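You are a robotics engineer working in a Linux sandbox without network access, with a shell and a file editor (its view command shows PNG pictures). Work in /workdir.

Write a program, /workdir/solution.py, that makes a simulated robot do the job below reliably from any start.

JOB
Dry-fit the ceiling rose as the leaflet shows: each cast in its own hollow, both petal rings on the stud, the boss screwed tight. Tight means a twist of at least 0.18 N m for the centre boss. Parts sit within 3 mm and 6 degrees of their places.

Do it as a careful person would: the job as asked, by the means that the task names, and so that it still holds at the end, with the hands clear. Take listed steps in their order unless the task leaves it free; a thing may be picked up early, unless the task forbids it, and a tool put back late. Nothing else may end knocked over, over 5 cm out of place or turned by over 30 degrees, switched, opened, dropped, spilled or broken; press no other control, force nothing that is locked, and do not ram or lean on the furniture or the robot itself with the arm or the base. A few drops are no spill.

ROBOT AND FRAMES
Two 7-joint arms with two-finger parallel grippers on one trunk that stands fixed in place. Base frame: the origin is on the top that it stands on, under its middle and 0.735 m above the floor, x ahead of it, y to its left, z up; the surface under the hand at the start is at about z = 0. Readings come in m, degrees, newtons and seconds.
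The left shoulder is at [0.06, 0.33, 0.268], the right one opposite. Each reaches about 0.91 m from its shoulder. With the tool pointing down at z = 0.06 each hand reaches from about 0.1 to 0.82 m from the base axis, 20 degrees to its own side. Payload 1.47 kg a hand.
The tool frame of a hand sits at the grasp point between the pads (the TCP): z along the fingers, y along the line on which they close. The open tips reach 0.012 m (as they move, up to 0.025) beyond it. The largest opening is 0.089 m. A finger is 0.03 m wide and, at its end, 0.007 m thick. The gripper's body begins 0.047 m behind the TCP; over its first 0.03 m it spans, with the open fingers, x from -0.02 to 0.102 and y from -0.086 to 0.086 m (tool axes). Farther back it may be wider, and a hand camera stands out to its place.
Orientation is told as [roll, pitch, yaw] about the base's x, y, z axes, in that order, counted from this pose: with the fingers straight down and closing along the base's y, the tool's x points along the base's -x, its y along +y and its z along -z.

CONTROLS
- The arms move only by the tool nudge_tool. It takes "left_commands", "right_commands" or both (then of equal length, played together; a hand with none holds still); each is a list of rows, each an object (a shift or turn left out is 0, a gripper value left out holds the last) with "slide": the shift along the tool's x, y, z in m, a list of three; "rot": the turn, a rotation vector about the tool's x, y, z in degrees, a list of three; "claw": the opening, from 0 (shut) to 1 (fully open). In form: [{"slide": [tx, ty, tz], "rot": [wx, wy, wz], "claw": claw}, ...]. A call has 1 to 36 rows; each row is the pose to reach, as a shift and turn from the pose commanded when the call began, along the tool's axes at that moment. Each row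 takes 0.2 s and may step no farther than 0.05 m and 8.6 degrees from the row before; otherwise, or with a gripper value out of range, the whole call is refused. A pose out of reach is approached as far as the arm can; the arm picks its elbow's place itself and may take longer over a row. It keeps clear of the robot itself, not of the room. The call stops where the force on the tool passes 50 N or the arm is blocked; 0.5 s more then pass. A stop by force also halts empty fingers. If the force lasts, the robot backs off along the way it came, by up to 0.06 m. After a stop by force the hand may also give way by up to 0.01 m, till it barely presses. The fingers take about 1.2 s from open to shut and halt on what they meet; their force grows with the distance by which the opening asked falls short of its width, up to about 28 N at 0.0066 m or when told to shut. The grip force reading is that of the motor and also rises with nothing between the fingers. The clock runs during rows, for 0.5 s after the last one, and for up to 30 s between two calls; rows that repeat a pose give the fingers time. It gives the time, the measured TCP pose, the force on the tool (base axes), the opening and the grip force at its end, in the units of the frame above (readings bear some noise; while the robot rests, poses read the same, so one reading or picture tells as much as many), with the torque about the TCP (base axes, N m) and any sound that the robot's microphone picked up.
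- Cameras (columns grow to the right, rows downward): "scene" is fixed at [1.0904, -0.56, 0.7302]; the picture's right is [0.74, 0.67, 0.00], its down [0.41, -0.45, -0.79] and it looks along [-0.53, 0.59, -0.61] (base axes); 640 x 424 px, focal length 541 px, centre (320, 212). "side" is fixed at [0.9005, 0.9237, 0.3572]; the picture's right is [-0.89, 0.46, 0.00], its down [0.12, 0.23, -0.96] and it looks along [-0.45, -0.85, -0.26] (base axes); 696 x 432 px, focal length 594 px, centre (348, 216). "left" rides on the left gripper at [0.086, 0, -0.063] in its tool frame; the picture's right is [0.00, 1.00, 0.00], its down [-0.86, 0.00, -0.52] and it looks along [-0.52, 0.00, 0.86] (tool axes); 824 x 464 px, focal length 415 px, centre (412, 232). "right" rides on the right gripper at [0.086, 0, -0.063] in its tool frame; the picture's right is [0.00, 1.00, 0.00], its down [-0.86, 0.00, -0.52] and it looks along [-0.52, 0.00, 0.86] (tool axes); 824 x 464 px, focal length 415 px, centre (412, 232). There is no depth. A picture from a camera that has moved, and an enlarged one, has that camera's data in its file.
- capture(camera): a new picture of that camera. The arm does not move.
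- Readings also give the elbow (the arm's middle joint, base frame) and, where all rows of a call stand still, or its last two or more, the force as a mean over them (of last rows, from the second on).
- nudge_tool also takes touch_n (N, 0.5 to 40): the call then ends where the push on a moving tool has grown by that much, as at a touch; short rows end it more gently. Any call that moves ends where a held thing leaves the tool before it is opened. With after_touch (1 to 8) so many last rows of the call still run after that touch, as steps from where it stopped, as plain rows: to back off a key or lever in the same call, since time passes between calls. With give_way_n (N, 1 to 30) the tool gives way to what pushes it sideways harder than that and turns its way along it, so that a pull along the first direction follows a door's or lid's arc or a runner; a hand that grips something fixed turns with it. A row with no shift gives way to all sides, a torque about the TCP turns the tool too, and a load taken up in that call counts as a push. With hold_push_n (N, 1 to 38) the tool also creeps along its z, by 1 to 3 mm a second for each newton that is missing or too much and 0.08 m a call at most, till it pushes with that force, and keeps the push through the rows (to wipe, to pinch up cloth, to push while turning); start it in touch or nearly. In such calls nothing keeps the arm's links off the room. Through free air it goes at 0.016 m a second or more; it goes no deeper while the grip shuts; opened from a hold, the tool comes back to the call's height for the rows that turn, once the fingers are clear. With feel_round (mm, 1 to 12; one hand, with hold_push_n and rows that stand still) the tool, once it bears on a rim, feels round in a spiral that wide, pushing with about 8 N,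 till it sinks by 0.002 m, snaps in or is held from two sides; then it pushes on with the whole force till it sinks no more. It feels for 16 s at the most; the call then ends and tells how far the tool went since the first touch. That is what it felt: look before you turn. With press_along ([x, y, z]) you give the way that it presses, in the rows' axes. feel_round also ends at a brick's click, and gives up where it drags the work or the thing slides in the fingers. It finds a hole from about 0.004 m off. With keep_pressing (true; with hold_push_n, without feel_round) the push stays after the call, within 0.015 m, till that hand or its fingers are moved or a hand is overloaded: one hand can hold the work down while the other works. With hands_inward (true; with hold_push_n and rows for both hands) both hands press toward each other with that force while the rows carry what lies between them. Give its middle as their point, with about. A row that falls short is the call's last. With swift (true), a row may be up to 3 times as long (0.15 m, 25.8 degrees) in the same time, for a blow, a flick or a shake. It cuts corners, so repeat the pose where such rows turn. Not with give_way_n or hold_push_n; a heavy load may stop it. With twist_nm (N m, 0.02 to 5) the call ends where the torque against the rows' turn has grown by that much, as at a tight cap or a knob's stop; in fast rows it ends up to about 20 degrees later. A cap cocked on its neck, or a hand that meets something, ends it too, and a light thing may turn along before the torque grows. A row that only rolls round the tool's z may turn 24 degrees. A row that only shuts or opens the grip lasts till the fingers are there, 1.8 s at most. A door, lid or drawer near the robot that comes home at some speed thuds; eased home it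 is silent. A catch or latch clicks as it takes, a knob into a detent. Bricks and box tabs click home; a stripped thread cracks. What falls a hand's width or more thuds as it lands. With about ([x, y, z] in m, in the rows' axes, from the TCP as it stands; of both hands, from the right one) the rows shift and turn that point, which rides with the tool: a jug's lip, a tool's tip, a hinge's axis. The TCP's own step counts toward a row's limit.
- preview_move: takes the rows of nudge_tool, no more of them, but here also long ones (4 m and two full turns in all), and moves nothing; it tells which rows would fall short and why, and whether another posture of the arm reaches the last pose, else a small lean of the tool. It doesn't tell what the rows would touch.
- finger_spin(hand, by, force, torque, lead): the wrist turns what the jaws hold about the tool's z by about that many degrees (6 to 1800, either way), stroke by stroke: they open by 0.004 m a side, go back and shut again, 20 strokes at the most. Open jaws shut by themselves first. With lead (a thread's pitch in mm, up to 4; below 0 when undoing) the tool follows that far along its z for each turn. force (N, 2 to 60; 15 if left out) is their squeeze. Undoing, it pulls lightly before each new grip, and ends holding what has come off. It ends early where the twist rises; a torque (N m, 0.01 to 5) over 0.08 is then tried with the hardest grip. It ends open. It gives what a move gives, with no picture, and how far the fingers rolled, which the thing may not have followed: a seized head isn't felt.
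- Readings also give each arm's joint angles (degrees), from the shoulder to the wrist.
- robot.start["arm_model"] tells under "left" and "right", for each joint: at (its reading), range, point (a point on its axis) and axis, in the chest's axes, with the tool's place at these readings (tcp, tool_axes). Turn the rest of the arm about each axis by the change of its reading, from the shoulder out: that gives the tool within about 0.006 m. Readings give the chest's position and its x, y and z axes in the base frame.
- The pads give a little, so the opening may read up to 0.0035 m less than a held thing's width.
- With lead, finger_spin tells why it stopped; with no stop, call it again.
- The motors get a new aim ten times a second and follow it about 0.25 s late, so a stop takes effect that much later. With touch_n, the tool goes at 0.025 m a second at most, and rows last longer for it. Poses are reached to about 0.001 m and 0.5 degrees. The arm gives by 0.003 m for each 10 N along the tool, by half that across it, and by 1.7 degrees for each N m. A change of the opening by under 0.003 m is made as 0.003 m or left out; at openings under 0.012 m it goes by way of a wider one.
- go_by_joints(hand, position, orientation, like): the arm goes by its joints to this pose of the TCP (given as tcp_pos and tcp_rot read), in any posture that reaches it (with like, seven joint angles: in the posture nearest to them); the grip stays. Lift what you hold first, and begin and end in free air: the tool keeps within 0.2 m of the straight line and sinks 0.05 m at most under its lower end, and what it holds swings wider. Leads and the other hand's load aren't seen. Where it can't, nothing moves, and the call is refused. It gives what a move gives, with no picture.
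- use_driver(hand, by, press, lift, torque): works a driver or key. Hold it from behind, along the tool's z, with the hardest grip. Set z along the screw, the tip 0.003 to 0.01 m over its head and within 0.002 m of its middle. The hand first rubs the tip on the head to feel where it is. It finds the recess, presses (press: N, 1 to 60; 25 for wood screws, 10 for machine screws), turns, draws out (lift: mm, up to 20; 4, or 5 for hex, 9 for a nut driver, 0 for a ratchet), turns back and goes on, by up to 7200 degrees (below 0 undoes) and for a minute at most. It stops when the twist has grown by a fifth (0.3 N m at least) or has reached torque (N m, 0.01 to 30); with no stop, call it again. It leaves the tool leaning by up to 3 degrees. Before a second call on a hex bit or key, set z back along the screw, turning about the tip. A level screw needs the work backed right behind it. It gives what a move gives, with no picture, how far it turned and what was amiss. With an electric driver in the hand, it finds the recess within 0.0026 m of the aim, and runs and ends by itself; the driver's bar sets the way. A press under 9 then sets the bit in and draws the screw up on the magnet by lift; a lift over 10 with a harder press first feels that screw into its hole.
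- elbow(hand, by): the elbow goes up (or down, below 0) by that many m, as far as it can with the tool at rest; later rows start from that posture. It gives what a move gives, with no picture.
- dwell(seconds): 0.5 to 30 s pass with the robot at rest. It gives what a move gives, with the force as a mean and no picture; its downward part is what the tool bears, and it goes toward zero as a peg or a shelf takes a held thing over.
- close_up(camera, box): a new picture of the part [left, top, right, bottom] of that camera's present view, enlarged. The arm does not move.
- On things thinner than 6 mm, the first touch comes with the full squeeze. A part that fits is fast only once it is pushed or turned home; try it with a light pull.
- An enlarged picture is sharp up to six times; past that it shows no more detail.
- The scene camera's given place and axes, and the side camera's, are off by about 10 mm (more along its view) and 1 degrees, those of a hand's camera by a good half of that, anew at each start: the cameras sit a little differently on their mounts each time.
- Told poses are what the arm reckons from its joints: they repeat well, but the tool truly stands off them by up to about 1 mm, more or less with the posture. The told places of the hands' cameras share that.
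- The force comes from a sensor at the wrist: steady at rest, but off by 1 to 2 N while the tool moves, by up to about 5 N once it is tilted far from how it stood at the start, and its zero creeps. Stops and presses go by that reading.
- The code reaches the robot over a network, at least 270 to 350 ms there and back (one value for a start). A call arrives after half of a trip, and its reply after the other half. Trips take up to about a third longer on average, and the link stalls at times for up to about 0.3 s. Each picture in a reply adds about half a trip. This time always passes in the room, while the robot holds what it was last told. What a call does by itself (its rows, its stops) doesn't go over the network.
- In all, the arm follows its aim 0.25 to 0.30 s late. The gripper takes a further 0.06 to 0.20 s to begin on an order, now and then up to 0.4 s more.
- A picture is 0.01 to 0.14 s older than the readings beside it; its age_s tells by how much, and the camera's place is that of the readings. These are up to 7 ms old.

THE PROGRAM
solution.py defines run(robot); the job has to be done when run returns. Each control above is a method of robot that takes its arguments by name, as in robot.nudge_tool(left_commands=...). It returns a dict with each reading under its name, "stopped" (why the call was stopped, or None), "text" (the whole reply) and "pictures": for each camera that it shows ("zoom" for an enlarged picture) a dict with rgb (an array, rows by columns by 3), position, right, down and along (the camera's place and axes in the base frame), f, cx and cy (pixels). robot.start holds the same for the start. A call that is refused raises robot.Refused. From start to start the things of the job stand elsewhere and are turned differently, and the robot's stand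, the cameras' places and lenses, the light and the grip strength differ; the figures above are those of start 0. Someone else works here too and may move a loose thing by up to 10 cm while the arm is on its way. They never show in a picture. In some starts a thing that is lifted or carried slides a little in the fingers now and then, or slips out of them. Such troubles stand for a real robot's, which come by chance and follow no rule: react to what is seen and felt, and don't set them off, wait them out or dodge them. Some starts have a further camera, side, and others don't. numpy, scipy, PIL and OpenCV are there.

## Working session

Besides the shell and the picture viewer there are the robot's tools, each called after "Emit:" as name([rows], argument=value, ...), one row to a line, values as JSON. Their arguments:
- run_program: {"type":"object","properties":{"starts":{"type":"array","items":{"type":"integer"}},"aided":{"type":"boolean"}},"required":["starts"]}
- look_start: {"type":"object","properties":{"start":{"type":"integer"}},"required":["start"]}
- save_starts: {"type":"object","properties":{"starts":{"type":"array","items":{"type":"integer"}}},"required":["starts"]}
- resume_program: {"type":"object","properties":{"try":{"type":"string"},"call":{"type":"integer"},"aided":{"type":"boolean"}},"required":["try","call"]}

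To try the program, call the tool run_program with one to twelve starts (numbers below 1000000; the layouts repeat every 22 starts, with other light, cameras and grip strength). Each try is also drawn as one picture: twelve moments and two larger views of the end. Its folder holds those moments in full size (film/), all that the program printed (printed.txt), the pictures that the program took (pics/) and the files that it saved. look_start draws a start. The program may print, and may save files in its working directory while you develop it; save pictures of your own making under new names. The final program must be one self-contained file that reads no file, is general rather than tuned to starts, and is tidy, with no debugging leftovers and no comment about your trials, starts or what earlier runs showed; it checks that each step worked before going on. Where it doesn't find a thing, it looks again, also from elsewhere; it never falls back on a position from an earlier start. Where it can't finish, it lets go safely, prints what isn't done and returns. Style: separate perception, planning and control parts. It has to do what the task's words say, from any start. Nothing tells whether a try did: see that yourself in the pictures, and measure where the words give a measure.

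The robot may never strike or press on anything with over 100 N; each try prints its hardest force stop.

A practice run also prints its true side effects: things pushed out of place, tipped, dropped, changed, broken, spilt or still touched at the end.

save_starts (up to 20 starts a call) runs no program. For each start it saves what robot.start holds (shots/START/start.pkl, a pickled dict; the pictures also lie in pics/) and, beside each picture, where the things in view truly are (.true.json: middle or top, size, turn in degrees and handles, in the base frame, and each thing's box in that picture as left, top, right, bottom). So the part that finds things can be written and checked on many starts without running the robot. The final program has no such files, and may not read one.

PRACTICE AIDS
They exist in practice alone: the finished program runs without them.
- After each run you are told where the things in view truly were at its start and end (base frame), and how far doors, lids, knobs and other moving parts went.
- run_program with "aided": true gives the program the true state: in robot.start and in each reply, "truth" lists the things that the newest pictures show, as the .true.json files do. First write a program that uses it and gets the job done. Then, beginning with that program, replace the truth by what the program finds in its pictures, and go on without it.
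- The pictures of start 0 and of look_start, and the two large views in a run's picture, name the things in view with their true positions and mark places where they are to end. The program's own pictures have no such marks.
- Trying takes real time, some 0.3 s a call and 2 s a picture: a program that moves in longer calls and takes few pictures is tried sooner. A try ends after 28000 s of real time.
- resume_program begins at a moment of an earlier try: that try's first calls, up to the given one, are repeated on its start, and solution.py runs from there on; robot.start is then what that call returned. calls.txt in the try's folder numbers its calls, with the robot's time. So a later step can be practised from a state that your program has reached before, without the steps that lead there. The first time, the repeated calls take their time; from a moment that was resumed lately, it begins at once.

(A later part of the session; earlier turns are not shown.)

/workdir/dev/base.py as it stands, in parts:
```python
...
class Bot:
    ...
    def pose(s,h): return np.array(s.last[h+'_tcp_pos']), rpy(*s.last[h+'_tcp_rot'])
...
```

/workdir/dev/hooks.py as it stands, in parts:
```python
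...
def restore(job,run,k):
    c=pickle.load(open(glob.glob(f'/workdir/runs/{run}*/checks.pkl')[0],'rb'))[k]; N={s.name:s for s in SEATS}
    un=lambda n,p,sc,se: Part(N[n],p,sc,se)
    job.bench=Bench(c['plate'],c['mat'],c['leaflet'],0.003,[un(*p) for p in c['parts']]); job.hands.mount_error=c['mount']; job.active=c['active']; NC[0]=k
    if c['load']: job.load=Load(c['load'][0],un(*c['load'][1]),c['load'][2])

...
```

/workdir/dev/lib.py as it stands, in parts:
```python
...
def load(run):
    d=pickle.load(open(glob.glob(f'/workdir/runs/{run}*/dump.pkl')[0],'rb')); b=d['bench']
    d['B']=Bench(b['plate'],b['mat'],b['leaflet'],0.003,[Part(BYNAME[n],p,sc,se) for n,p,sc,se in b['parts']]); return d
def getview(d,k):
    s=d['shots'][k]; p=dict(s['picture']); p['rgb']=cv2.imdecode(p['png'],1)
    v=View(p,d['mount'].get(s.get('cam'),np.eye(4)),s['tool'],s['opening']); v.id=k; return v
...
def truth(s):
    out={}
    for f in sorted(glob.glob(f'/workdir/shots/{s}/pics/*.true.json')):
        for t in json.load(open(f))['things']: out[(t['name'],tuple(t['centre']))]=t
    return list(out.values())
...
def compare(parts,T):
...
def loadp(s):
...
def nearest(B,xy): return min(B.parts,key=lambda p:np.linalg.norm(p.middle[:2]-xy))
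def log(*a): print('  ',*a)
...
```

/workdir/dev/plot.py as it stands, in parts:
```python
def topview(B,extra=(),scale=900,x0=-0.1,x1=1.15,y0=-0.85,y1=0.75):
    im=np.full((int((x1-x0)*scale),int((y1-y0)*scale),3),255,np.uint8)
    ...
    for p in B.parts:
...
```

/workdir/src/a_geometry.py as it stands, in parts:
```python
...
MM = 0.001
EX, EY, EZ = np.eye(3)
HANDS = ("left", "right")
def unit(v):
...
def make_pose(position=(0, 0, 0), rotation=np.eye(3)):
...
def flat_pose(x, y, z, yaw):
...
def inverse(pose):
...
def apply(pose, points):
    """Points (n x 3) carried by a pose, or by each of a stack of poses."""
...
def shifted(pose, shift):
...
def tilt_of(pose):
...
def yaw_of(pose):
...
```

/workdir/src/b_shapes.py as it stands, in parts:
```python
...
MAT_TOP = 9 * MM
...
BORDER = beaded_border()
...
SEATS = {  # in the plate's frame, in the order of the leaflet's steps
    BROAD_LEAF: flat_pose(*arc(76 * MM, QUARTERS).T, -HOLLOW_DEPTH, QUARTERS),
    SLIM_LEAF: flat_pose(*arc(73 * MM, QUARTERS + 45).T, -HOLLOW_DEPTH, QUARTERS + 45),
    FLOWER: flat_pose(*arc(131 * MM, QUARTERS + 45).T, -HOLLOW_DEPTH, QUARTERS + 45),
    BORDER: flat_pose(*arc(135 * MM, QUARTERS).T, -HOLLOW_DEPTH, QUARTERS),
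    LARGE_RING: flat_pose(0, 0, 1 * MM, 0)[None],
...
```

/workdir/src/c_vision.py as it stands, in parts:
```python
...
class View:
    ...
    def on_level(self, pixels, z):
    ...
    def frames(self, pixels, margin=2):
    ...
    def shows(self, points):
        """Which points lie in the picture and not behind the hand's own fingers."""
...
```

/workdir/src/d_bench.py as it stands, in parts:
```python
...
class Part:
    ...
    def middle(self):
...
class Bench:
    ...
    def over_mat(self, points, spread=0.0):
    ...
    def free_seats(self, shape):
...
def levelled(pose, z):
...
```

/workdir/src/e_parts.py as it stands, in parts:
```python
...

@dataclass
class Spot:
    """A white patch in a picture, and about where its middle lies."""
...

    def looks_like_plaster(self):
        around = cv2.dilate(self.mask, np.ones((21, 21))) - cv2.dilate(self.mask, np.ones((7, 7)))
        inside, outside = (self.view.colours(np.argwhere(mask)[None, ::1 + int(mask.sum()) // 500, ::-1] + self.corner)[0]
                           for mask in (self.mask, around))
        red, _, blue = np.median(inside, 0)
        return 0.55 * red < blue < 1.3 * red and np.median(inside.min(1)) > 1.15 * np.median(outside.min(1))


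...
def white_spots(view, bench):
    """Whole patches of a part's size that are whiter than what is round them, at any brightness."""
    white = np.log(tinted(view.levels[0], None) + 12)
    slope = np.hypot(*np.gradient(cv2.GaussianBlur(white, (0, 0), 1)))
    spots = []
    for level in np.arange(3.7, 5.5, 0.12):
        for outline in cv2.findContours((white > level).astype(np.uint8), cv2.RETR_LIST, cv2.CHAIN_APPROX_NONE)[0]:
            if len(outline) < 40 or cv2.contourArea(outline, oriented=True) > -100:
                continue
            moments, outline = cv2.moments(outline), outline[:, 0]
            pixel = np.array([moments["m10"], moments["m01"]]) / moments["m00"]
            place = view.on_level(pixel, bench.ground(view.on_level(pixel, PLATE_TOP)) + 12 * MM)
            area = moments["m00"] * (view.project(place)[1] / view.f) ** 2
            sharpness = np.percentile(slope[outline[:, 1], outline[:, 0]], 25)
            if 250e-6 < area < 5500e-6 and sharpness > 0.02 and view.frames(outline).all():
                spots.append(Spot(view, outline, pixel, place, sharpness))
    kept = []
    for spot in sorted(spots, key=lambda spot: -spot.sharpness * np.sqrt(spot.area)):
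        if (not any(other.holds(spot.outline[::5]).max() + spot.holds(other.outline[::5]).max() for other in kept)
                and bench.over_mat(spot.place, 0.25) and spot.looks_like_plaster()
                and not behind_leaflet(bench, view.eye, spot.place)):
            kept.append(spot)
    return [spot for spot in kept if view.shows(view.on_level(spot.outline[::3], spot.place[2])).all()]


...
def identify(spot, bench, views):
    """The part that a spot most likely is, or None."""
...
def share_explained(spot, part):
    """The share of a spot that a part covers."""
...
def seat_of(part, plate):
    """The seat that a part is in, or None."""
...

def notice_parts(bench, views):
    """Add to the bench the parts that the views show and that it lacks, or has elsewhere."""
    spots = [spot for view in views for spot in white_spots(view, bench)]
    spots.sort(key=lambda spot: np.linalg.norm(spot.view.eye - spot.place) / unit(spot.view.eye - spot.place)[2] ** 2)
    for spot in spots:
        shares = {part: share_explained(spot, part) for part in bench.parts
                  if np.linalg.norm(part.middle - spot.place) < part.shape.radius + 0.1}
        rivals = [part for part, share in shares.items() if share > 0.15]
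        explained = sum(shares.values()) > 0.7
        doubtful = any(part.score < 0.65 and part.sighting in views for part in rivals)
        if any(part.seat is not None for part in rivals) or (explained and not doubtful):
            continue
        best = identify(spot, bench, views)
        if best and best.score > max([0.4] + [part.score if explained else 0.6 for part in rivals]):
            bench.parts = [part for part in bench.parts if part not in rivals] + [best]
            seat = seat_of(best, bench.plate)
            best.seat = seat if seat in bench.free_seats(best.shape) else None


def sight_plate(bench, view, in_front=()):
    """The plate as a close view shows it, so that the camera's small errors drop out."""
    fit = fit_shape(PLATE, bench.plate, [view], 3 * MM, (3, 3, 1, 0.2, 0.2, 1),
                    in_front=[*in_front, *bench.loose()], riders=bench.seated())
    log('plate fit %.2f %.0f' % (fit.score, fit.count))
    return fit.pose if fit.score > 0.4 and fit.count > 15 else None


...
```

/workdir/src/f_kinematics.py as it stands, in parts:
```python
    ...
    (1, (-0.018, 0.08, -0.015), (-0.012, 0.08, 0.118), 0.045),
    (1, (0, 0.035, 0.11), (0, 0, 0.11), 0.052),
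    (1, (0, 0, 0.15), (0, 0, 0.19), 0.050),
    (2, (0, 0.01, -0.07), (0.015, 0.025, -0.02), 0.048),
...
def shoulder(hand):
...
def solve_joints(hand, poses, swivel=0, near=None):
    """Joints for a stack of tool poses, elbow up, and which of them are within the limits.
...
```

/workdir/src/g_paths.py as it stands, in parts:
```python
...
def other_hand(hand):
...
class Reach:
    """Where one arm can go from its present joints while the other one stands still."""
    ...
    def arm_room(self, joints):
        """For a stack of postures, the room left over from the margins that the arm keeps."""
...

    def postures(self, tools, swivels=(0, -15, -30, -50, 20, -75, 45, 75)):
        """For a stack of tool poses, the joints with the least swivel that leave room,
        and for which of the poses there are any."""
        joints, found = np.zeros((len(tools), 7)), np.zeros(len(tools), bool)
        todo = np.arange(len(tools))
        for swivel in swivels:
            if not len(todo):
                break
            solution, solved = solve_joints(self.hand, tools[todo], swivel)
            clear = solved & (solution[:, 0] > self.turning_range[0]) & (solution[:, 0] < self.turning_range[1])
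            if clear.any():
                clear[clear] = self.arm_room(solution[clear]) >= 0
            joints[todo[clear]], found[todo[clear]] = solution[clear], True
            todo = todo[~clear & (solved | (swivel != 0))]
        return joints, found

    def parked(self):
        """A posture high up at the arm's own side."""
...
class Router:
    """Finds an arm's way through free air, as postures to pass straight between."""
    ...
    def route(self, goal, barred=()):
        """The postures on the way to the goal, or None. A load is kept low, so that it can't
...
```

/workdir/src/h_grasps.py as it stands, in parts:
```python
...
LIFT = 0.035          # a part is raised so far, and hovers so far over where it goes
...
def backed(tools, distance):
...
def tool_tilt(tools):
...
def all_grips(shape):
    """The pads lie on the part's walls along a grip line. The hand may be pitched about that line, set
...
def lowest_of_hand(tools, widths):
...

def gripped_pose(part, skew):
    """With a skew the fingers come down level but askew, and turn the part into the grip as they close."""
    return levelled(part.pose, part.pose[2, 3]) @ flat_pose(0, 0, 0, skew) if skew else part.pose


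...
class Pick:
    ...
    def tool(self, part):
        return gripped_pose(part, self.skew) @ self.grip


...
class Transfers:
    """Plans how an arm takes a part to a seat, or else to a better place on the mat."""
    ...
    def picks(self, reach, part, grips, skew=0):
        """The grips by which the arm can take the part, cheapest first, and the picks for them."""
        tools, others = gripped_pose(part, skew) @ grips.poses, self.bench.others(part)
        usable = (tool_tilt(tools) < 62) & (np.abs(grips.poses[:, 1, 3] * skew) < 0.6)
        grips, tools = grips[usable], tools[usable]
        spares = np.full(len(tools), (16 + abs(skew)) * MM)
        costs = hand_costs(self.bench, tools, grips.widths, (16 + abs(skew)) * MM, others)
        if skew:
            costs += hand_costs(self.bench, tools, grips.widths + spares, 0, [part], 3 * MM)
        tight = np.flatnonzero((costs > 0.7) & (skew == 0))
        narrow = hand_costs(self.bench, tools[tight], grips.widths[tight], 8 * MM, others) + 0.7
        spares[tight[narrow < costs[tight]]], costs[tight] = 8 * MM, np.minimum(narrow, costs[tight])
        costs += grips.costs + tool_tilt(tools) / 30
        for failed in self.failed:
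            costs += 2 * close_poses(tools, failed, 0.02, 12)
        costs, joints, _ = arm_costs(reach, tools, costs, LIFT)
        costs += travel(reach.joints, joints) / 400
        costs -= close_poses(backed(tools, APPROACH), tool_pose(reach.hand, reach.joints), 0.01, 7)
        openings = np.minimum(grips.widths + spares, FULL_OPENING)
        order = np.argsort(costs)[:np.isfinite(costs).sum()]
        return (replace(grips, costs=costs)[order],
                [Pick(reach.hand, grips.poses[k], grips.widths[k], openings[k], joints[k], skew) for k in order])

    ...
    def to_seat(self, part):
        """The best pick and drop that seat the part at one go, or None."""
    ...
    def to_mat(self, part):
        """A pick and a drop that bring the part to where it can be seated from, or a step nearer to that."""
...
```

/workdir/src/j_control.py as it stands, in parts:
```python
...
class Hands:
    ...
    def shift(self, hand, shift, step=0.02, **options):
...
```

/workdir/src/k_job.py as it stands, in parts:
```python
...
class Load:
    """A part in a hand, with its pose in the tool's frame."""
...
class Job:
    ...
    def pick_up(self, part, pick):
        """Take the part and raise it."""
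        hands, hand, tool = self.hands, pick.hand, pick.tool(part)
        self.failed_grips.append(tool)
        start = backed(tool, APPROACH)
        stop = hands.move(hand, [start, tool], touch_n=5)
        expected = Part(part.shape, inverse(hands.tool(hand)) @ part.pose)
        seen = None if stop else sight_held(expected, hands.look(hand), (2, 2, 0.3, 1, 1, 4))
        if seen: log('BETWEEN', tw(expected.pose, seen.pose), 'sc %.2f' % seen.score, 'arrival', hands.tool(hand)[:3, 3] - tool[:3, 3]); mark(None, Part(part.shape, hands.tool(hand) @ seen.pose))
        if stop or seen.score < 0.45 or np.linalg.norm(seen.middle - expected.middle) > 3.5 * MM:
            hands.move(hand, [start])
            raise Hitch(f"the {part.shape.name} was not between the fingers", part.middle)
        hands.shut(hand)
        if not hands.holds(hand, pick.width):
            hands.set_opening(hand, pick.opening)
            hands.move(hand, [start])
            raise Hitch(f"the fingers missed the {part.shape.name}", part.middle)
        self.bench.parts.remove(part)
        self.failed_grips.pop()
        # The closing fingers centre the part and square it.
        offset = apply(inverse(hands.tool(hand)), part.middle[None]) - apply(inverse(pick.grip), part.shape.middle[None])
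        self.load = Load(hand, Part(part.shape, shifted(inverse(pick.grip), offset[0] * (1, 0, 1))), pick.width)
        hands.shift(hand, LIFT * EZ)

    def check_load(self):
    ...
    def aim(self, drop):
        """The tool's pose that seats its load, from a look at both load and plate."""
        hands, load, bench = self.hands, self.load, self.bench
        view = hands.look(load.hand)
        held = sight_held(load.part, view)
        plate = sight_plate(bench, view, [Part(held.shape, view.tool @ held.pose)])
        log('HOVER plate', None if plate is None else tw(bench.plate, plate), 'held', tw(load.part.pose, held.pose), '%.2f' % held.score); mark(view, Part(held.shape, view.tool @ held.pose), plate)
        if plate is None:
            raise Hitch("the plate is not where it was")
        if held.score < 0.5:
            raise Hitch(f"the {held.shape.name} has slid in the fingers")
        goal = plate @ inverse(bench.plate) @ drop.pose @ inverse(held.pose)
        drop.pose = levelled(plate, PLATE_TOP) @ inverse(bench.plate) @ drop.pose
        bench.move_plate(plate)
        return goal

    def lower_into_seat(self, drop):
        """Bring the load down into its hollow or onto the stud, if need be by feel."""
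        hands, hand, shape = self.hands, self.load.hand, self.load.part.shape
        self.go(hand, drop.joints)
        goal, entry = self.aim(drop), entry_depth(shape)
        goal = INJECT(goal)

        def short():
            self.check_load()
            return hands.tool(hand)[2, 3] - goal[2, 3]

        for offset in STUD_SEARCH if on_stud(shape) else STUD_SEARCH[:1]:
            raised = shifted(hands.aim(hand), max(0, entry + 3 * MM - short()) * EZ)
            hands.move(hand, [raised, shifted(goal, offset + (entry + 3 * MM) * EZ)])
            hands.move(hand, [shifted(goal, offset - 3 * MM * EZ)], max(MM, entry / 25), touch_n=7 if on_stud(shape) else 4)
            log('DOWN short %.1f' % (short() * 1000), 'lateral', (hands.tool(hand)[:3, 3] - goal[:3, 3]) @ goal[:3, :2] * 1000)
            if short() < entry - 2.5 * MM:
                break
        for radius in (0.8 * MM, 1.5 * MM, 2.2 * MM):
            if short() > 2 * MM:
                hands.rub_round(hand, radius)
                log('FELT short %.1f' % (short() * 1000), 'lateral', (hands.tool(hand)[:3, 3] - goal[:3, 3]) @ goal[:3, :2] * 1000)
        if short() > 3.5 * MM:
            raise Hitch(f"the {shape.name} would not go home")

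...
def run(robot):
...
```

View /workdir/view/t39.png

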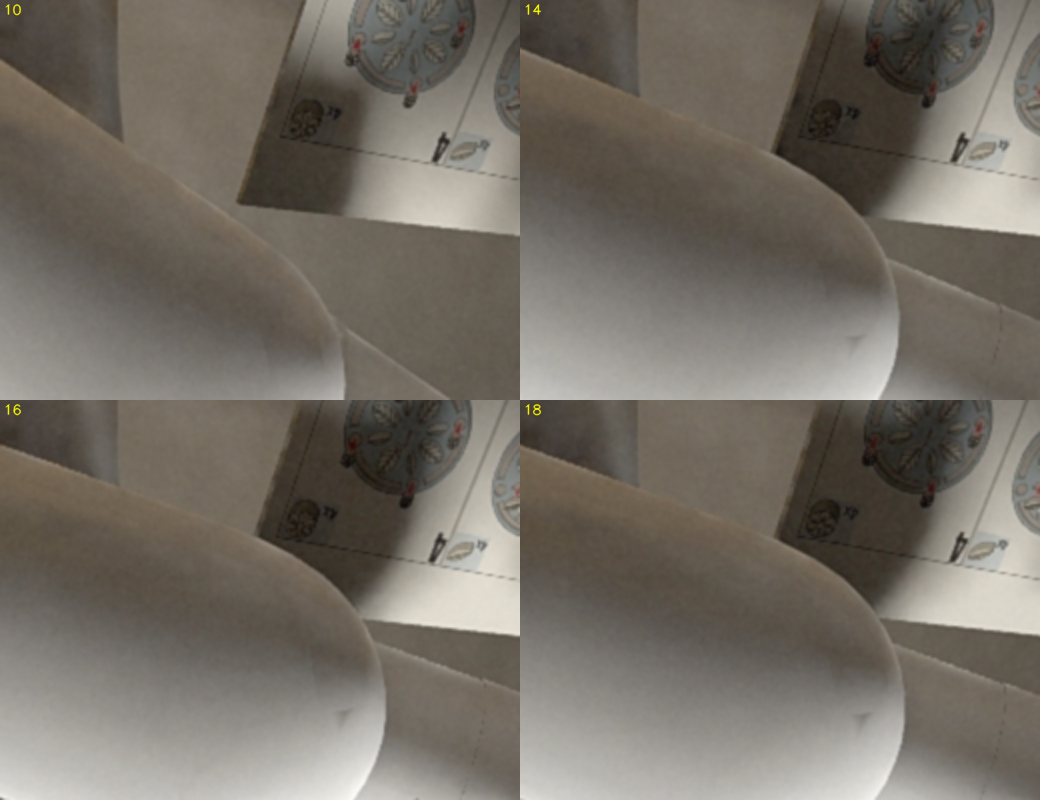

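```bash
cd /workdir && python dev/t38.py && cat > dev/t40.py <<'E'
exec(open('/workdir/dev/lib.py').read()); exec(open('/workdir/dev/plot.py').read())
d=loadp(6); B=d['B']
cv2.imwrite('view/t40.png',topview(B,scale=700))
for p in B.parts: print(p.shape.name,p.middle,round(yaw_of(p.pose)),round(tilt_of(p.pose)),round(np.linalg.norm(p.middle[:2]-shoulder('right')[:2]),3))
E
python dev/t40.py
```

```text
[[ 0.434  -0.6624  0.2628]
 [ 0.5477 -0.5647  0.003 ]
 [ 0.2804 -0.2537  0.003 ]
 [ 0.1667 -0.3515  0.2628]] (np.float64(-66.0), np.float64(168.0))
66   -0(12)    1(13)   -1(13)   -1(13)   -1(13)    0(13)    3(13)    6(13)   10(13)
70   -8(12)   -6(13)   -8(13)   -9(13)   -8(13)   -7(13)   -4(13)   -0(13)    4(13)
74  -15(12)  -13(13)  -15(13)  -16(13)  -16(13)  -14(13)  -10(13)   -6(13)   -1(13)
78  -33(23)  -22(23)  -23(13)  -24(13)  -23(13)  -21(13)  -17(13)  -12(13)   -6(13)
82  -50(23)  -33(23)  -30(13)  -31(13)  -31(13)  -27(13)  -22(13)  -16(13)  -10(13)
[[-0.0135  0.08    0.0848  0.045   1.    ]
 [-0.012   0.08    0.118   0.045   1.    ]
 [ 0.      0.035   0.11    0.052   1.    ]
 [ 0.      0.      0.11    0.052   1.    ]
 [ 0.      0.      0.15    0.05    1.    ]
 [ 0.      0.      0.17    0.05    1.    ]
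 [ 0.      0.      0.19    0.05    1.    ]
 [ 0.      0.01   -0.07    0.048   2.    ]
 [ 0.0075  0.0175 -0.045   0.048   2.    ]
 [ 0.015   0.025  -0.02    0.048   2.    ]
 [ 0.0525  0.022   0.      0.05    2.    ]
 [ 0.0525  0.001   0.      0.05    2.    ]]
beaded border [ 0.9256 -0.4178  0.0167] 136 4 0.87
slim leaf [0.2826 0.0716 0.0196] -131 0 0.459
broad leaf [0.3193 0.0204 0.0195] -130 0 0.436
beaded border [ 0.6495 -0.5416  0.0195] 32 0 0.626
slim leaf [ 0.1177 -0.0398  0.0099] 125 88 0.296
beaded border [ 0.7656 -0.346   0.0195] -136 0 0.706
flower [ 0.5693 -0.4587  0.019 ] -16 0 0.525
flower [ 0.9207 -0.318   0.0167] 7 4 0.861
slim leaf [0.3409 0.2368 0.0197] 138 0 0.633
flower [ 0.6514 -0.3501  0.019 ] 20 0 0.592
small petal ring [ 0.2309 -0.0396  0.016 ] 0 0 0.337
slim leaf [0.3535 0.1422 0.0197] -138 0 0.556
broad leaf [ 0.364  -0.0491  0.0195] 165 0 0.414
flower [ 0.7869 -0.5569  0.019 ] -14 0 0.762
large petal ring [ 0.2911 -0.0997  0.016 ] -15 0 0.326
broad leaf [0.397  0.0982 0.0195] -140 0 0.545
boss [ 0.2423 -0.1352  0.0245] -1 0 0.267
broad leaf [0.4506 0.0456 0.0195] -131 0 0.542
beaded border [ 0.8132 -0.2975  0.0195] -133 0 0.754
```

```bash
cd /workdir && cat > dev/t41.py <<'E'
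exec(open('/workdir/dev/lib.py').read())
d=loadp(6); B=d['B']; p=nearest(B,np.array([.925,-.417])); p.pose=levelled(p.pose,MAT_TOP); p.pose[:2,3]-=p.middle[:2]-[0.920,-0.417]
T=[t for t in truth(6) if t['centre'][0]>.9]; print([(t['name'],t['centre'],t['yaw']) for t in T]); 
t=[t for t in T if 'border' in t['name']][0]; p.pose=flat_pose(0,0,MAT_TOP,t['yaw']); p.pose[:2,3]+=np.array(t['centre'][:2])-p.middle[:2]
B.parts=[p]
J=d['joints']; J['left']=Reach(B,'left',J['left'],J['right']).parked(); rc=Reach(B,'right',J['right'],J['left'])
G=all_grips(BORDER); pitch=tool_tilt(G.poses); G=G[(pitch>25)&(pitch<62)]; print(len(G.costs))
lines=np.array([l[0] for l in BORDER.grip_lines])
for skew in range(-70,1,10):
    piv=lines[np.linalg.norm(G.poses[:,None,:2,3]-lines[:,:2],axis=-1).argmin(1)]
    tools=p.pose@make_pose(piv)@flat_pose(0,0,0,skew)@make_pose(-piv)@G.poses
    ok=lowest_of_hand(tools,G.widths+.05)>MAT_TOP+1.4*MM
    best=[]
    for sw in range(-105,106,15):
        j,s=solve_joints('right',tools,sw); s&=ok
        if s.any():
            room=rc.arm_room(j[s]); k=np.flatnonzero(s)[room.argmax()]
            best.append((room.max(),sw,np.round(j[k]),np.round(piv[k]*1000),round(tool_tilt(tools[k])),(room>0).sum()))
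    best.sort(key=lambda b:-b[0]); print(skew); [print('   ',b) for b in best[:3]]
E
python dev/t41.py
```

```text
[('flower cast', [0.919, -0.318, 0.019], 127.0), ('beaded border cast', [0.925, -0.417, 0.019], 136.0)]
542
-70
    (np.float64(0.0023075127479926716), -60, array([ 22.,  84., -60.,  63., 140.,  33., -87.]), array([-13.,  57.,   0.]), 60, np.int64(2))
    (np.float64(-0.0013918585342286927), -75, array([ 22.,  91., -75.,  59., 120.,  44., -56.]), array([-13.,  57.,   0.]), 45, np.int64(0))
    (np.float64(-0.002987357217480565), -90, array([ 24., 100., -90.,  60., 132.,  52., -51.]), array([-13.,  57.,   0.]), 45, np.int64(0))
-60
    (np.float64(-0.0013706605695674662), -75, array([ 23.,  93., -75.,  65., 149.,  51., -85.]), array([-13.,  57.,   0.]), 60, np.int64(0))
    (np.float64(-0.002676036092996728), -60, array([ 22.,  86., -60.,  58., 139.,  31., -85.]), array([-6., 37.,  0.]), 60, np.int64(0))
    (np.float64(-0.002994579404534279), -90, array([ 25., 104., -90.,  66., 160.,  56., -75.]), array([-13.,  57.,   0.]), 60, np.int64(0))
-50
    (np.float64(-0.00285894600511745), -75, array([ 22.,  94., -75.,  61., 149.,  49., -84.]), array([-6., 37.,  0.]), 60, np.int64(0))
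    (np.float64(-0.0042273916069609585), -90, array([ 24., 104., -90.,  62., 159.,  53., -74.]), array([-6., 37.,  0.]), 60, np.int64(0))
    (np.float64(-0.005147092119149926), -60, array([ 18.,  85., -60.,  59., 138.,  43., -91.]), array([-6., 37.,  0.]), 60, np.int64(0))
-40
    (np.float64(-0.011615736192134206), -75, array([ 18.,  94., -75.,  53., 147.,  47., -82.]), array([-6., 37.,  0.]), 60, np.int64(0))
    (np.float64(-0.01264931291594621), -90, array([ 19., 103., -90.,  54., 158.,  52., -75.]), array([-6., 37.,  0.]), 60, np.int64(0))
    (np.float64(-0.013569160093139243), -60, array([ 14.,  87., -60.,  51., 136.,  42., -89.]), array([-6., 37.,  0.]), 60, np.int64(0))
-30
    (np.float64(-0.02356971265027131), -75, array([ 11.,  94., -75.,  47., 146.,  57., -87.]), array([-6., 37.,  0.]), 60, np.int64(0))
    (np.float64(-0.024519702941749696), -90, array([ 12., 101., -90.,  48., 158.,  61., -81.]), array([-6., 37.,  0.]), 60, np.int64(0))
    (np.float64(-0.025053894901214492), -60, array([  8.,  88., -60.,  45., 133.,  52., -92.]), array([-6., 37.,  0.]), 60, np.int64(0))
-20
-10
0
```

```bash
cd /workdir && grep -h -B7 "slipped" runs/0[12]*/log.txt | cut -c1-210 | head -60; grep -c HITCH runs/026*/log.txt; grep -h HITCH runs/02[36]*/log.txt | cut -c8-70 | sort | uniq -c
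```

```text
[ 234]    #99 nudge l 4.4s [20, 17, 1, 131, -1, 33, 20] [0.4889, 0.1655, 0.0396] op 0.0577 0.2 F [-0.5, 0.5, -0.3] {'left_commands': (5, [0.0002, 0.0006, 0.07], None), 'touch_n': 5} 
[ 235]    #100 view 34 left
[ 235]       TRUE in tool broad leaf cast [ 1.2  0.5 20.6] yaw -180.0 tilt 0
[ 235] BETWEEN [-0.3 -0.  -0.3  0.1 -0.6 -0.2] sc 0.84 arrival [-0.0002 -0.     -0.0004]
[ 236]    #101 nudge l 2.4s [20, 17, 1, 131, -1, 33, 20] [0.4891, 0.1655, 0.0402] op 0.042 25.0 F [-0.4, 0.2, 0.4] {'left_commands': (2, 0, 0)} 
[ 237]    #102 nudge l 1.3s [20, 12, 2, 130, -1, 38, 19] [0.4886, 0.1655, 0.0751] op 0.042 25.0 F [-0.6, 0.0, -0.3] {'left_commands': (2, [0.0, 0.0, -0.035], None)} 
[ 239]    #103 go_by l 2.6s [27, 24, 1, 109, 0, 46, -49] [0.5415, 0.0743, 0.0846] op 0.0168 1.4 F [-1.0, -0.4, -0.3] dq [-10. -17.   1.] err [-27.  133.8  -2.4] stopped (left hand): the held thing left the tool
[ 239] HITCH the broad leaf slipped out of the fingers
--
[ 702]    #418 nudge l 5.4s [18, 21, 2, 124, -1, 35, -27] [0.5184, 0.1606, 0.0415] op 0.0351 0.0 F [0.0, -0.2, 0.8] {'left_commands': (5, [0.001, 0.0008, 0.07], None), 'touch_n': 5} 
[ 702]    #419 view 119 left
[ 702]       TRUE in tool beaded border cast [ 33.5 -13.5  22.5] yaw -74.5 tilt 0
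[ 702] BETWEEN [-0.   0.3  0.1  0.3  0.1 -0. ] sc 0.91 arrival [-0.0003 -0.0006  0.0001]
[ 704]    #420 nudge l 2.4s [18, 21, 2, 124, -1, 35, -27] [0.5184, 0.1608, 0.0414] op 0.0191 26.0 F [-0.1, -0.1, 1.1] {'left_commands': (2, 0, 0)} 
[ 705]    #421 nudge l 1.5s [18, 16, 2, 124, -1, 40, -27] [0.5181, 0.1612, 0.0766] op 0.0 14.6 F [-0.1, -0.1, 0.7] {'left_commands': (2, [0.0, 0.0, -0.035], None)} stopped in row 2 (left hand): the held thing l
[ 706]    #422 go_by l 1.5s [33, 10, 2, 125, -1, 46, -41] [0.4497, 0.0583, 0.1178] op 0.0 19.2 F [0.0, 0.2, 0.7] dq [-1. -0.  1.] err [-0.4  0.3  0.4] 
[ 706] HITCH the beaded border slipped out of the fingers
runs/026_start1/log.txt:2
runs/026_start10/log.txt:2
runs/026_start11/log.txt:12
runs/026_start12/log.txt:0
runs/026_start13/log.txt:1
runs/026_start15/log.txt:1
runs/026_start16/log.txt:1
runs/026_start17/log.txt:1
runs/026_start3/log.txt:2
runs/026_start4/log.txt:3
runs/026_start5/log.txt:5
runs/026_start9/log.txt:4
     12 HITCH no way to take a slim leaf
      1 HITCH the beaded border has slid in the fingers
      1 HITCH the beaded border slipped out of the fingers
      5 HITCH the beaded border would not go home
      1 HITCH the boss has slid in the fingers
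      2 HITCH the boss would not go home
      1 HITCH the broad leaf has slid in the fingers
      1 HITCH the broad leaf slipped out of the fingers
      4 HITCH the broad leaf was not between the fingers
      1 HITCH the broad leaf would not go home
      1 HITCH the flower was not between the fingers
      6 HITCH the flower would not go home
      3 HITCH the slim leaf was not between the fingers
      1 HITCH the slim leaf would not go home
```

```bash
cd /workdir && cat > dev/ed.py <<'E'
import glob
def sub(prefix, old, new, count=1):
    f=glob.glob(f'/workdir/src/{prefix}_*.py')[0]; s=open(f).read()
    assert s.count(old)>=1, (prefix, old[:60])
    assert count!=1 or s.count(old)==1, ('ambiguous', prefix, old[:60])
    open(f,'w').write(s.replace(old,new))
def between(prefix, start, end, new):
    """Replace from start up to (not including) end."""
    f=glob.glob(f'/workdir/src/{prefix}_*.py')[0]; s=open(f).read()
    assert s.count(start)==1, (s.count(start), start)
    a=s.index(start); b=len(s) if end is None else s.index(end,a+1)
    open(f,'w').write(s[:a]+new+s[b:])
E
mkdir -p view/src_028 && cp src/* view/src_028/ && cat > /tmp/e1.py <<'E'
exec(open('/workdir/dev/ed.py').read())
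sub('f','(1, (0, 0.035, 0.11), (0, 0, 0.11), 0.052),\n    (1, (0, 0, 0.15), (0, 0, 0.19), 0.050),','(1, (0, 0.035, 0.11), (0, 0, 0.11), 0.047),\n    (1, (0, 0, 0.15), (0, 0, 0.19), 0.047),')
sub('g','swivels=(0, -15, -30, -50, 20, -75, 45, 75)','swivels=(0, -15, -30, -45, 20, -60, 45, -75, 75)')
between('h','def gripped_pose','@dataclass\nclass Pick','''def picking_tools(part, grips, skew):
    """The tool's poses in these grips. With a skew the fingers come down level but askew,
    and turn the part into the grip as they close."""
    if not skew:
        return part.pose @ grips
    tools = levelled(part.pose, part.pose[2, 3]) @ grips
    tips = make_pose(backed(tools, -0.02)[..., :3, 3])
    return tips @ flat_pose(0, 0, 0, skew) @ inverse(tips) @ tools


''')
sub('h','return gripped_pose(part, self.skew) @ self.grip','return picking_tools(part, self.grip, self.skew)')
sub('h','gripped_pose(part, skew) @ grips.poses, self','picking_tools(part, grips.poses, skew), self')
sub('h','usable = (tool_tilt(tools) < 62) & (np.abs(grips.poses[:, 1, 3] * skew) < 0.6)','usable = tool_tilt(tools) < 62')
sub('k','''        offset = apply(inverse(hands.tool(hand)), part.middle[None]) - apply(inverse(pick.grip), part.shape.middle[None])
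        self.load = Load(hand, Part(part.shape, shifted(inverse(pick.grip), offset[0] * (1, 0, 1))), pick.width)
        hands.shift(hand, LIFT * EZ)
''','''        held = Part(part.shape, inverse(pick.grip))
        offset = apply(inverse(hands.tool(hand)) @ tool, held.middle[None])[0] - held.middle
        self.load = Load(hand, Part(part.shape, shifted(held.pose, offset * (1, 0, 1))), pick.width)
        hands.shift(hand, LIFT * EZ)
        self.check_load()
''')
sub('k','if held.score < 0.5:','if held.score < 0.4:')
sub('k','if short() > 2 * MM:\n','if 2 * MM < short() < entry + 2.5 * MM:\n')
E
python /tmp/e1.py && cat > dev/t42.py <<'E'
exec(open('/workdir/dev/lib.py').read())
d=loadp(6); B=d['B']; p=nearest(B,np.array([.925,-.417]))
T=[t for t in truth(6) if t['centre'][0]>.9]
t=[t for t in T if 'border' in t['name']][0]; p.pose=flat_pose(0,0,MAT_TOP,t['yaw']); p.pose[:2,3]+=np.array(t['centre'][:2])-p.middle[:2]
f=nearest(B,np.array([.92,-.318])); f.pose=flat_pose(.919,-.318,MAT_TOP,0)
J=d['joints']; J['left']=Reach(B,'left',J['left'],J['right']).parked(); J['right']=Reach(B,'right',J['right'],J['left']).parked()
for part,parts in ((f,[f,p]),(p,[p])):
    B.parts=parts; rs=[Reach(B,h,J[h],J[other_hand(h)]) for h in HANDS]; t0=time.time()
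    tr=Transfers(B,rs); plan=tr.to_seat(part) or tr.to_mat(part); print(part.shape.name,time.time()-t0)
    if plan:
        pick,drop=plan; print(pick.hand,pick.skew,pick.opening,np.round(pick.joints),tool_tilt(pick.tool(part)),np.round(pick.grip[:3,3]*1000),drop.pose[:3,3],np.round(drop.joints))
        t0=time.time(); print(np.round(Router(rs[1],pick.opening).route(pick.joints)),time.time()-t0)
E
python dev/t42.py
```

```text
flower 2.4227964878082275
right 0 0.046 [ 31.  67. -45.  70.  84.  22. -47.] 45.0 [-7.  0. 33.] [ 0.7456 -0.2551  0.0095] [ -3.  41.   0. 107. -49. -17.  35.]
[[ 31.  67. -45.  70.  84.  22. -47.]] 0.04001879692077637
beaded border 7.695825576782227
right -50 0.0849 [  28.   71.  -60.   85.  138.   52. -101.] 59.999999999999986 [-9. 50. 31.] [ 0.7114 -0.2892  0.0095] [ -16.   39.    0.  101.   79.   59. -134.]
[[  28.   71.  -60.   85.  138.   52. -101.]] 0.03574776649475098
```

```bash
cd /workdir && cat > /tmp/e2.py <<'E'
exec(open('/workdir/dev/ed.py').read())
sub('e','''    def looks_like_plaster(self):''','''    def is_whole(self):
        return self.view.shows(self.view.on_level(self.outline, self.place[2])).all()

    def looks_like_plaster(self):''')
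sub('e','"""Whole patches of a part','"""Patches of a part')
sub('e','and sharpness > 0.02 and view.frames(outline).all():','and sharpness > 0.02:')
sub('e','key=lambda spot: -spot.sharpness * np.sqrt(spot.area)):','key=lambda spot: (not view.frames(spot.outline).all(), -spot.sharpness * np.sqrt(spot.area))):')
sub('e','    return [spot for spot in kept if view.shows(view.on_level(spot.outline[::3], spot.place[2])).all()]','    return kept')
between('e','def notice_parts','def sight_plate','''def is_explained(spot, parts):
    return sum(share_explained(spot, part) for part in parts if part.score > 0.6) > 0.5


def notice_parts(bench, views):
    """Add to the bench the parts that the views show and that it lacks, or has elsewhere.
    Return the spots that no well seen part explains, the likeliest to be parts first."""
    spots = [spot for view in views for spot in white_spots(view, bench)]
    spots.sort(key=lambda spot: np.linalg.norm(spot.view.eye - spot.place) / unit(spot.view.eye - spot.place)[2] ** 2)
    for spot in filter(Spot.is_whole, spots):
        shares = {part: share_explained(spot, part) for part in bench.parts
                  if np.linalg.norm(part.middle - spot.place) < part.shape.radius + 0.1}
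        rivals = [part for part, share in shares.items() if share > 0.15]
        explained = sum(shares.values()) > 0.7
        doubtful = any(part.score < 0.65 and part.sighting in views for part in rivals)
        if any(part.seat is not None for part in rivals) or (explained and not doubtful):
            continue
        best = identify(spot, bench, views)
        if best and best.score > max([0.4] + [part.score if explained else 0.6 for part in rivals]):
            bench.parts = [part for part in bench.parts if part not in rivals] + [best]
            seat = seat_of(best, bench.plate)
            best.seat = seat if seat in bench.free_seats(best.shape) else None
    return sorted((spot for spot in spots if not is_explained(spot, bench.parts)),
                  key=lambda spot: (not bench.over_mat(spot.place, 0.03), -spot.sharpness))


''')
E
python /tmp/e2.py && cat > dev/t43.py <<'E'
exec(open('/workdir/dev/lib.py').read())
import re
from multiprocessing import Pool
def job(run):
    d=load(run+'/'); L=open(glob.glob(f'/workdir/runs/{run}/log.txt')[0]).read(); L=L[:L.index('CHECK')]
    ids=[int(x) for x in re.findall(r'view (\d+) (?:left|right)',L)]; views=[getview(d,k) for k in ids]
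    s=int(run.split('start')[1]); B=d['B']; B.parts=[]; t0=time.time()
    g=notice_parts(B,views); out=[f'== {run} {len(views)} views {time.time()-t0:.0f}s parts {len(B.parts)} '+' '.join(f"{sum(p.shape is sh and p.score>.6 for p in B.parts)}" for sh in SEATS)]
    out+=compare(B.parts,truth(s))
    out+=['  glimpses '+' '.join(f"({sp.place[0]:.2f},{sp.place[1]:.2f} {'M' if B.over_mat(sp.place,.03) else ''}{'w' if sp.is_whole() else ''} {sp.sharpness:.2f})" for sp in g)]
    return '\n'.join(out)
runs=sorted(p.split('/')[-1] for a in sys.argv[1:] for p in glob.glob(f'/workdir/runs/{a}'))
with Pool(6) as p:
    for r in p.imap(job,runs): print(r,flush=True)
E
nproc; OMP_NUM_THREADS=1 python dev/t43.py '026*' | cut -c1-420
```

```text
2multiprocessing.pool.RemoteTraceback: 
"""
Traceback (most recent call last):
  File "/workdir/dev/t43.py", line 5, in job
    d=load(run+'/'); L=open(glob.glob(f'/workdir/runs/{run}/log.txt')[0]).read(); L=L[:L.index('CHECK')]
  File "<string>", line 23, in load
IndexError: list index out of range
"""

The above exception was the direct cause of the following exception:

Traceback (most recent call last):
  File "/workdir/dev/t43.py", line 14, in <module>
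    for r in p.imap(job,runs): print(r,flush=True)
             ~~~~~~^^^^^^^^^^
IndexError: list index out of range
```

```bash
cd /workdir && sed -i "s#glob.glob(f'/workdir/runs/{run}\*/dump.pkl')\[0\]#(glob.glob(f'/workdir/runs/{run}/dump.pkl') or glob.glob(f'/workdir/runs/{run}*/dump.pkl'))[0]#" dev/lib.py && sed -i "s#glob.glob(f'/workdir/runs/{run}\*/checks.pkl')\[0\]#(glob.glob(f'/workdir/runs/{run}/checks.pkl') or glob.glob(f'/workdir/runs/{run}*/checks.pkl'))[0]#" dev/lib.py dev/hooks.py && sed -i "s#load(run+'/')#load(run)#; s/Pool(6)/Pool(2)/" dev/t43.py && OMP_NUM_THREADS=1 python dev/t43.py '026*' | cut -c1-330
```

```text
== 026_start1 19 views 15s parts 19 4 4 4 4 1 1 1
boss [0.345 0.365 0.024] t0 sc 0.82 | large [0.386 0.175 0.016] t0 sc 0.83 | small [0.416 0.251 0.016] t0 sc 0.83
  glimpses (0.62,-0.01 M 0.21) (0.35,-0.06 M 0.21) (0.58,0.06 M 0.13) (0.50,-0.21 M 0.11) (0.42,-0.19 M 0.10) (0.43,-0.24 M 0.10) (0.67,0.28 M 0.09) (0.69,0.05 M 0.07) (0.33,0.12 M 0.07) (0.49,0.08 Mw 0.07) (0.29,0.05 M 0.05) (0.63,-0.06 Mw 0.05) (0.54,-0.19 Mw 0.04) (0.55,0.09 M 0.04) (0.29,0.01 Mw 0.03) (0.29,0.04 Mw 0.03) (0.
== 026_start10 20 views 16s parts 19 4 3 4 4 1 1 1
slim leaf cast [0.672 0.398 0.018] tilt 18 -> slim leaf sc 0.60 e [-0.9 -0.8 -1.2] dyaw 0 dtilt -3
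boss [0.429 0.322 0.024] t0 sc 0.76 | large [0.385 0.174 0.016] t0 sc 0.75 | small [0.41  0.25  0.016] t0 sc 0.74
  glimpses (0.49,-0.21 M 0.41) (0.67,0.40 Mw 0.20) (0.35,-0.06 M 0.18) (0.67,0.40 Mw 0.16) (0.67,0.40 Mw 0.13) (0.68,0.40 Mw 0.13) (0.68,0.40 Mw 0.13) (0.64,-0.06 M 0.11) (0.67,0.39 M 0.10) (0.54,-0.20 Mw 0.09) (0.41,-0.16 Mw 0.07) (0.48,0.08 Mw 0.06) (0.63,-0.07 Mw 0.06) (0.38,-0.10 Mw 0.02) (0.31,0.06 Mw 0.02) (0.10,-0.34 w 0.
== 026_start11 18 views 24s parts 19 4 3 1 4 1 0 1
flower cast [ 0.925 -0.325  0.019] tilt 0 -> flower sc 0.56 e [ 0.4 -0.8 -0.5] dyaw 0 dtilt 0
slim leaf cast [0.278 0.243 0.011] tilt 130 -> slim leaf sc 0.49 e [-0.1 -1.   0. ] dyaw -1 dtilt -4
flower cast [ 0.884 -0.409  0.019] tilt 0 -> flower sc 0.58 e [ 0.6 -0.7 -0.5] dyaw 0 dtilt 0
flower cast [ 0.869 -0.473  0.019] tilt 0 -> flower sc 0.58 e [-0.1 -0.4 -0.5] dyaw 0 dtilt 0
boss [0.157 0.06  0.024] t0 sc 0.74 | large [ 0.29  -0.1    0.016] t0 sc 0.65 | small [ 0.23  -0.04   0.016] t0 sc 0.59
  glimpses (0.23,-0.04 Mw 0.34) (0.89,-0.41 Mw 0.30) (0.23,-0.04 M 0.29) (0.23,-0.04 Mw 0.29) (0.23,-0.04 Mw 0.29) (0.89,-0.41 M 0.28) (0.88,-0.41 Mw 0.28) (0.24,-0.04 Mw 0.26) (0.88,-0.41 Mw 0.26) (0.89,-0.41 Mw 0.25) (0.93,-0.33 Mw 0.25) (0.93,-0.33 Mw 0.25) (0.87,-0.48 Mw 0.23) (0.87,-0.47 Mw 0.23) (0.92,-0.32 Mw 0.22) (0.87,
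== 026_start12 19 views 11s parts 19 4 4 4 4 1 1 1
slim leaf cast [0.297 0.295 0.01 ] tilt 90 -> slim leaf sc 0.62 e [-0.4  1.7  1.4] dyaw -0 dtilt -6
boss [0.426 0.324 0.024] t0 sc 0.77 | large [0.399 0.195 0.016] t0 sc 0.76 | small [0.384 0.262 0.016] t0 sc 0.74
  glimpses (0.37,0.01 M 0.25) (0.51,0.07 M 0.25) (0.36,-0.06 M 0.17) (0.66,0.30 M 0.14) (0.43,-0.19 M 0.06) (0.92,0.21  0.22) (0.09,-0.33  0.16) (0.77,0.32  0.14) (0.10,0.33 w 0.12) (0.21,0.20  0.07) (0.11,-0.34 w 0.07) (0.76,-0.03 w 0.06) (0.17,-0.22 w 0.05) (0.17,-0.22  0.05) (0.10,0.32 w 0.05) (0.27,0.08  0.04) (0.24,-0.24  0
== 026_start13 19 views 22s parts 19 4 4 4 4 1 0 1
boss [0.622 0.421 0.016] t79 sc 0.66 | large [0.398 0.155 0.016] t0 sc 0.61 | small [0.4   0.295 0.016] t0 sc 0.57
  glimpses (0.40,0.30 Mw 0.30) (0.40,0.30 Mw 0.30) (0.40,0.29 Mw 0.30) (0.40,0.29 Mw 0.28) (0.40,0.28 M 0.26) (0.58,0.06 M 0.06) (0.37,-0.07 M 0.05) (0.92,0.21  0.20) (0.91,0.19  0.16) (0.11,0.35 w 0.14) (0.11,-0.35  0.14) (0.10,-0.32 w 0.13) (0.08,-0.28  0.12) (0.25,-0.20  0.12) (0.11,0.32  0.11) (0.11,0.33 w 0.07) (0.72,-0.12 
== 026_start15 20 views 9s parts 19 4 4 4 4 1 1 1
boss [0.33  0.238 0.024] t0 sc 0.77 | large [0.397 0.144 0.016] t0 sc 0.80 | small [0.387 0.261 0.016] t0 sc 0.75
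  glimpses (0.36,-0.06 M 0.21) (0.64,-0.08 M 0.21) (0.59,0.05 M 0.13) (0.52,0.09 M 0.09) (0.36,-0.04 M 0.09) (0.48,0.08 Mw 0.07) (0.49,-0.21 M 0.06) (0.65,0.12 M 0.04) (0.36,-0.08 Mw 0.03) (0.10,0.37  0.14) (0.79,0.34  0.14) (0.79,0.33  0.13) (0.10,-0.32 w 0.12) (0.10,0.33  0.12) (0.10,-0.32  0.11) (0.07,0.28  0.10) (0.10,-0.31 
== 026_start16 19 views 13s parts 19 4 4 4 4 1 1 1
boss [0.295 0.246 0.016] t80 sc 0.76 | large [0.385 0.176 0.016] t0 sc 0.65 | small [0.386 0.26  0.016] t0 sc 0.65
  glimpses (0.43,-0.24 M 0.10) (0.37,0.11 M 0.06) (0.67,0.13 M 0.05) (0.36,-0.26 M 0.04) (0.32,0.07 Mw 0.02) (0.68,0.03 Mw 0.02) (0.10,0.32 w 0.10) (0.10,0.32 w 0.10) (0.21,-0.24  0.09) (0.81,0.06  0.09) (0.10,-0.37  0.04) (0.75,-0.28  0.03) (0.27,-0.15 w 0.03) (0.83,0.04  0.02) (0.85,0.12  0.02)
== 026_start17 20 views 19s parts 20 4 3 4 4 1 0 1
slim leaf cast [0.527 0.39  0.019] tilt 0 -> slim leaf sc 0.53 e [0.4 0.3 1.2] dyaw 1 dtilt 7
boss [0.586 0.381 0.024] t0 sc 0.82 | large [0.403 0.153 0.016] t0 sc 0.64 | slim  [0.113 0.304 0.01 ] t0 sc 0.40 | small [0.403 0.257 0.016] t0 sc 0.55
  glimpses (0.40,0.26 Mw 0.33) (0.40,0.26 Mw 0.28) (0.40,0.26 Mw 0.28) (0.40,0.26 Mw 0.24) (0.53,0.39 Mw 0.20) (0.53,0.39 Mw 0.18) (0.54,0.40 M 0.18) (0.52,0.39 Mw 0.17) (0.53,0.39 M 0.14) (0.40,0.25 M 0.11) (0.35,-0.06 M 0.09) (0.53,0.39 M 0.08) (0.56,-0.19 M 0.08) (0.35,-0.24 M 0.07) (0.53,-0.19 M 0.07) (0.57,0.15 M 0.07) (0.4
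== 026_start3 19 views 25s parts 18 3 4 4 3 1 0 1
broad leaf cast [0.6   0.165 0.019] tilt 0 -> broad leaf sc 0.62 e [2.5 1.5 0. ] dyaw -0 dtilt 0
MISSING beaded border cast [ 0.615 -0.335  0.019] tilt 0
flower cast [ 0.328 -0.452  0.019] tilt 0 -> flower sc 0.68 e [ 2.5 -0.6 -0.5] dyaw 0 dtilt 0
broad leaf cast [0.49  0.165 0.019] tilt 0 -> broad leaf sc 0.53 e [3.  0.5 0. ] dyaw 1 dtilt 0
flower cast [ 0.35  -0.353  0.019] tilt 0 -> flower sc 0.63 e [ 2.7 -0.8 -0.5] dyaw 0 dtilt 0
boss [0.563 0.362 0.024] t0 sc 0.66 | large [0.388 0.176 0.016] t0 sc 0.65 | small [0.386 0.262 0.016] t0 sc 0.59
  glimpses (0.61,-0.33 M 0.35) (0.62,-0.38 M 0.35) (0.51,0.17 M 0.34) (0.61,-0.34 M 0.34) (0.61,-0.36 M 0.33) (0.62,-0.30 M 0.33) (0.39,0.26 Mw 0.32) (0.39,0.26 Mw 0.31) (0.49,0.17 Mw 0.31) (0.39,0.26 Mw 0.31) (0.40,0.26 M 0.31) (0.39,0.25 M 0.30) (0.62,-0.34 M 0.30) (0.48,0.17 M 0.30) (0.61,-0.29 M 0.29) (0.39,0.26 Mw 0.29) (0.
== 026_start4 20 views 12s parts 19 4 4 4 4 1 1 1
boss [0.448 0.282 0.024] t0 sc 0.83 | large [0.386 0.047 0.016] t0 sc 0.70 | small [0.399 0.181 0.016] t0 sc 0.66
  glimpses (0.35,-0.16 M 0.16) (0.62,-0.23 M 0.11) (0.50,-0.02 Mw 0.08) (0.31,-0.30 M 0.07) (0.64,0.02 M 0.07) (0.43,0.05 M 0.05) (0.45,-0.29 M 0.05) (0.49,-0.02 M 0.04) (0.59,-0.22 Mw 0.04) (0.92,0.11  0.22) (0.23,-0.26  0.12) (0.10,0.30  0.08) (0.82,-0.06  0.07) (0.85,-0.20  0.06) (0.09,0.30 w 0.04) (0.85,-0.08  0.04) (0.27,-0
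== 026_start5 20 views 15s parts 19 4 4 3 4 1 1 2
flower cast [ 0.559 -0.509  0.019] tilt 0 -> boss sc 0.67 e [ 1.7 -0.4  5. ] dyaw 0 dtilt 0
boss [0.524 0.362 0.024] t0 sc 0.79 | large [0.406 0.153 0.016] t0 sc 0.85 | small [0.391 0.282 0.016] t0 sc 0.69
  glimpses (0.46,0.08 M 0.18) (0.35,-0.06 M 0.13) (0.51,-0.19 M 0.09) (0.42,-0.19 M 0.09) (0.60,0.04 M 0.06) (0.34,-0.25 M 0.06) (0.37,-0.13 Mw 0.03) (0.09,0.31 w 0.11) (0.18,-0.26  0.11) (0.22,0.17 w 0.09) (0.11,-0.33  0.09) (0.10,0.32 w 0.08) (0.14,-0.25 w 0.07) (0.23,-0.25 w 0.07) (0.11,-0.34 w 0.05) (0.24,-0.26  0.05) (0.72,
== 026_start9 20 views 18s parts 19 4 4 4 4 1 1 0
flower cast [ 0.669 -0.574  0.019] tilt 0 -> flower sc 0.67 e [-1.1 -2.6 -0.5] dyaw 0 dtilt 0
boss [0.383 0.272 0.024] t0 sc 0.58 | large [0.385 0.074 0.016] t0 sc 0.66 | small [0.384 0.159 0.016] t0 sc 0.65
  glimpses (0.49,-0.01 M 0.25) (0.38,0.27 Mw 0.23) (0.38,0.27 Mw 0.22) (0.35,-0.16 M 0.16) (0.38,0.27 Mw 0.12) (0.38,0.27 Mw 0.11) (0.67,-0.08 M 0.09) (0.67,0.15 M 0.06) (0.51,0.04 M 0.06) (0.67,-0.05 M 0.06) (0.67,0.05 M 0.05) (0.34,0.02 M 0.05) (0.69,-0.04 M 0.03) (0.43,-0.30 Mw 0.02) (0.92,0.10  0.21) (0.81,0.28  0.15) (0.09,
```

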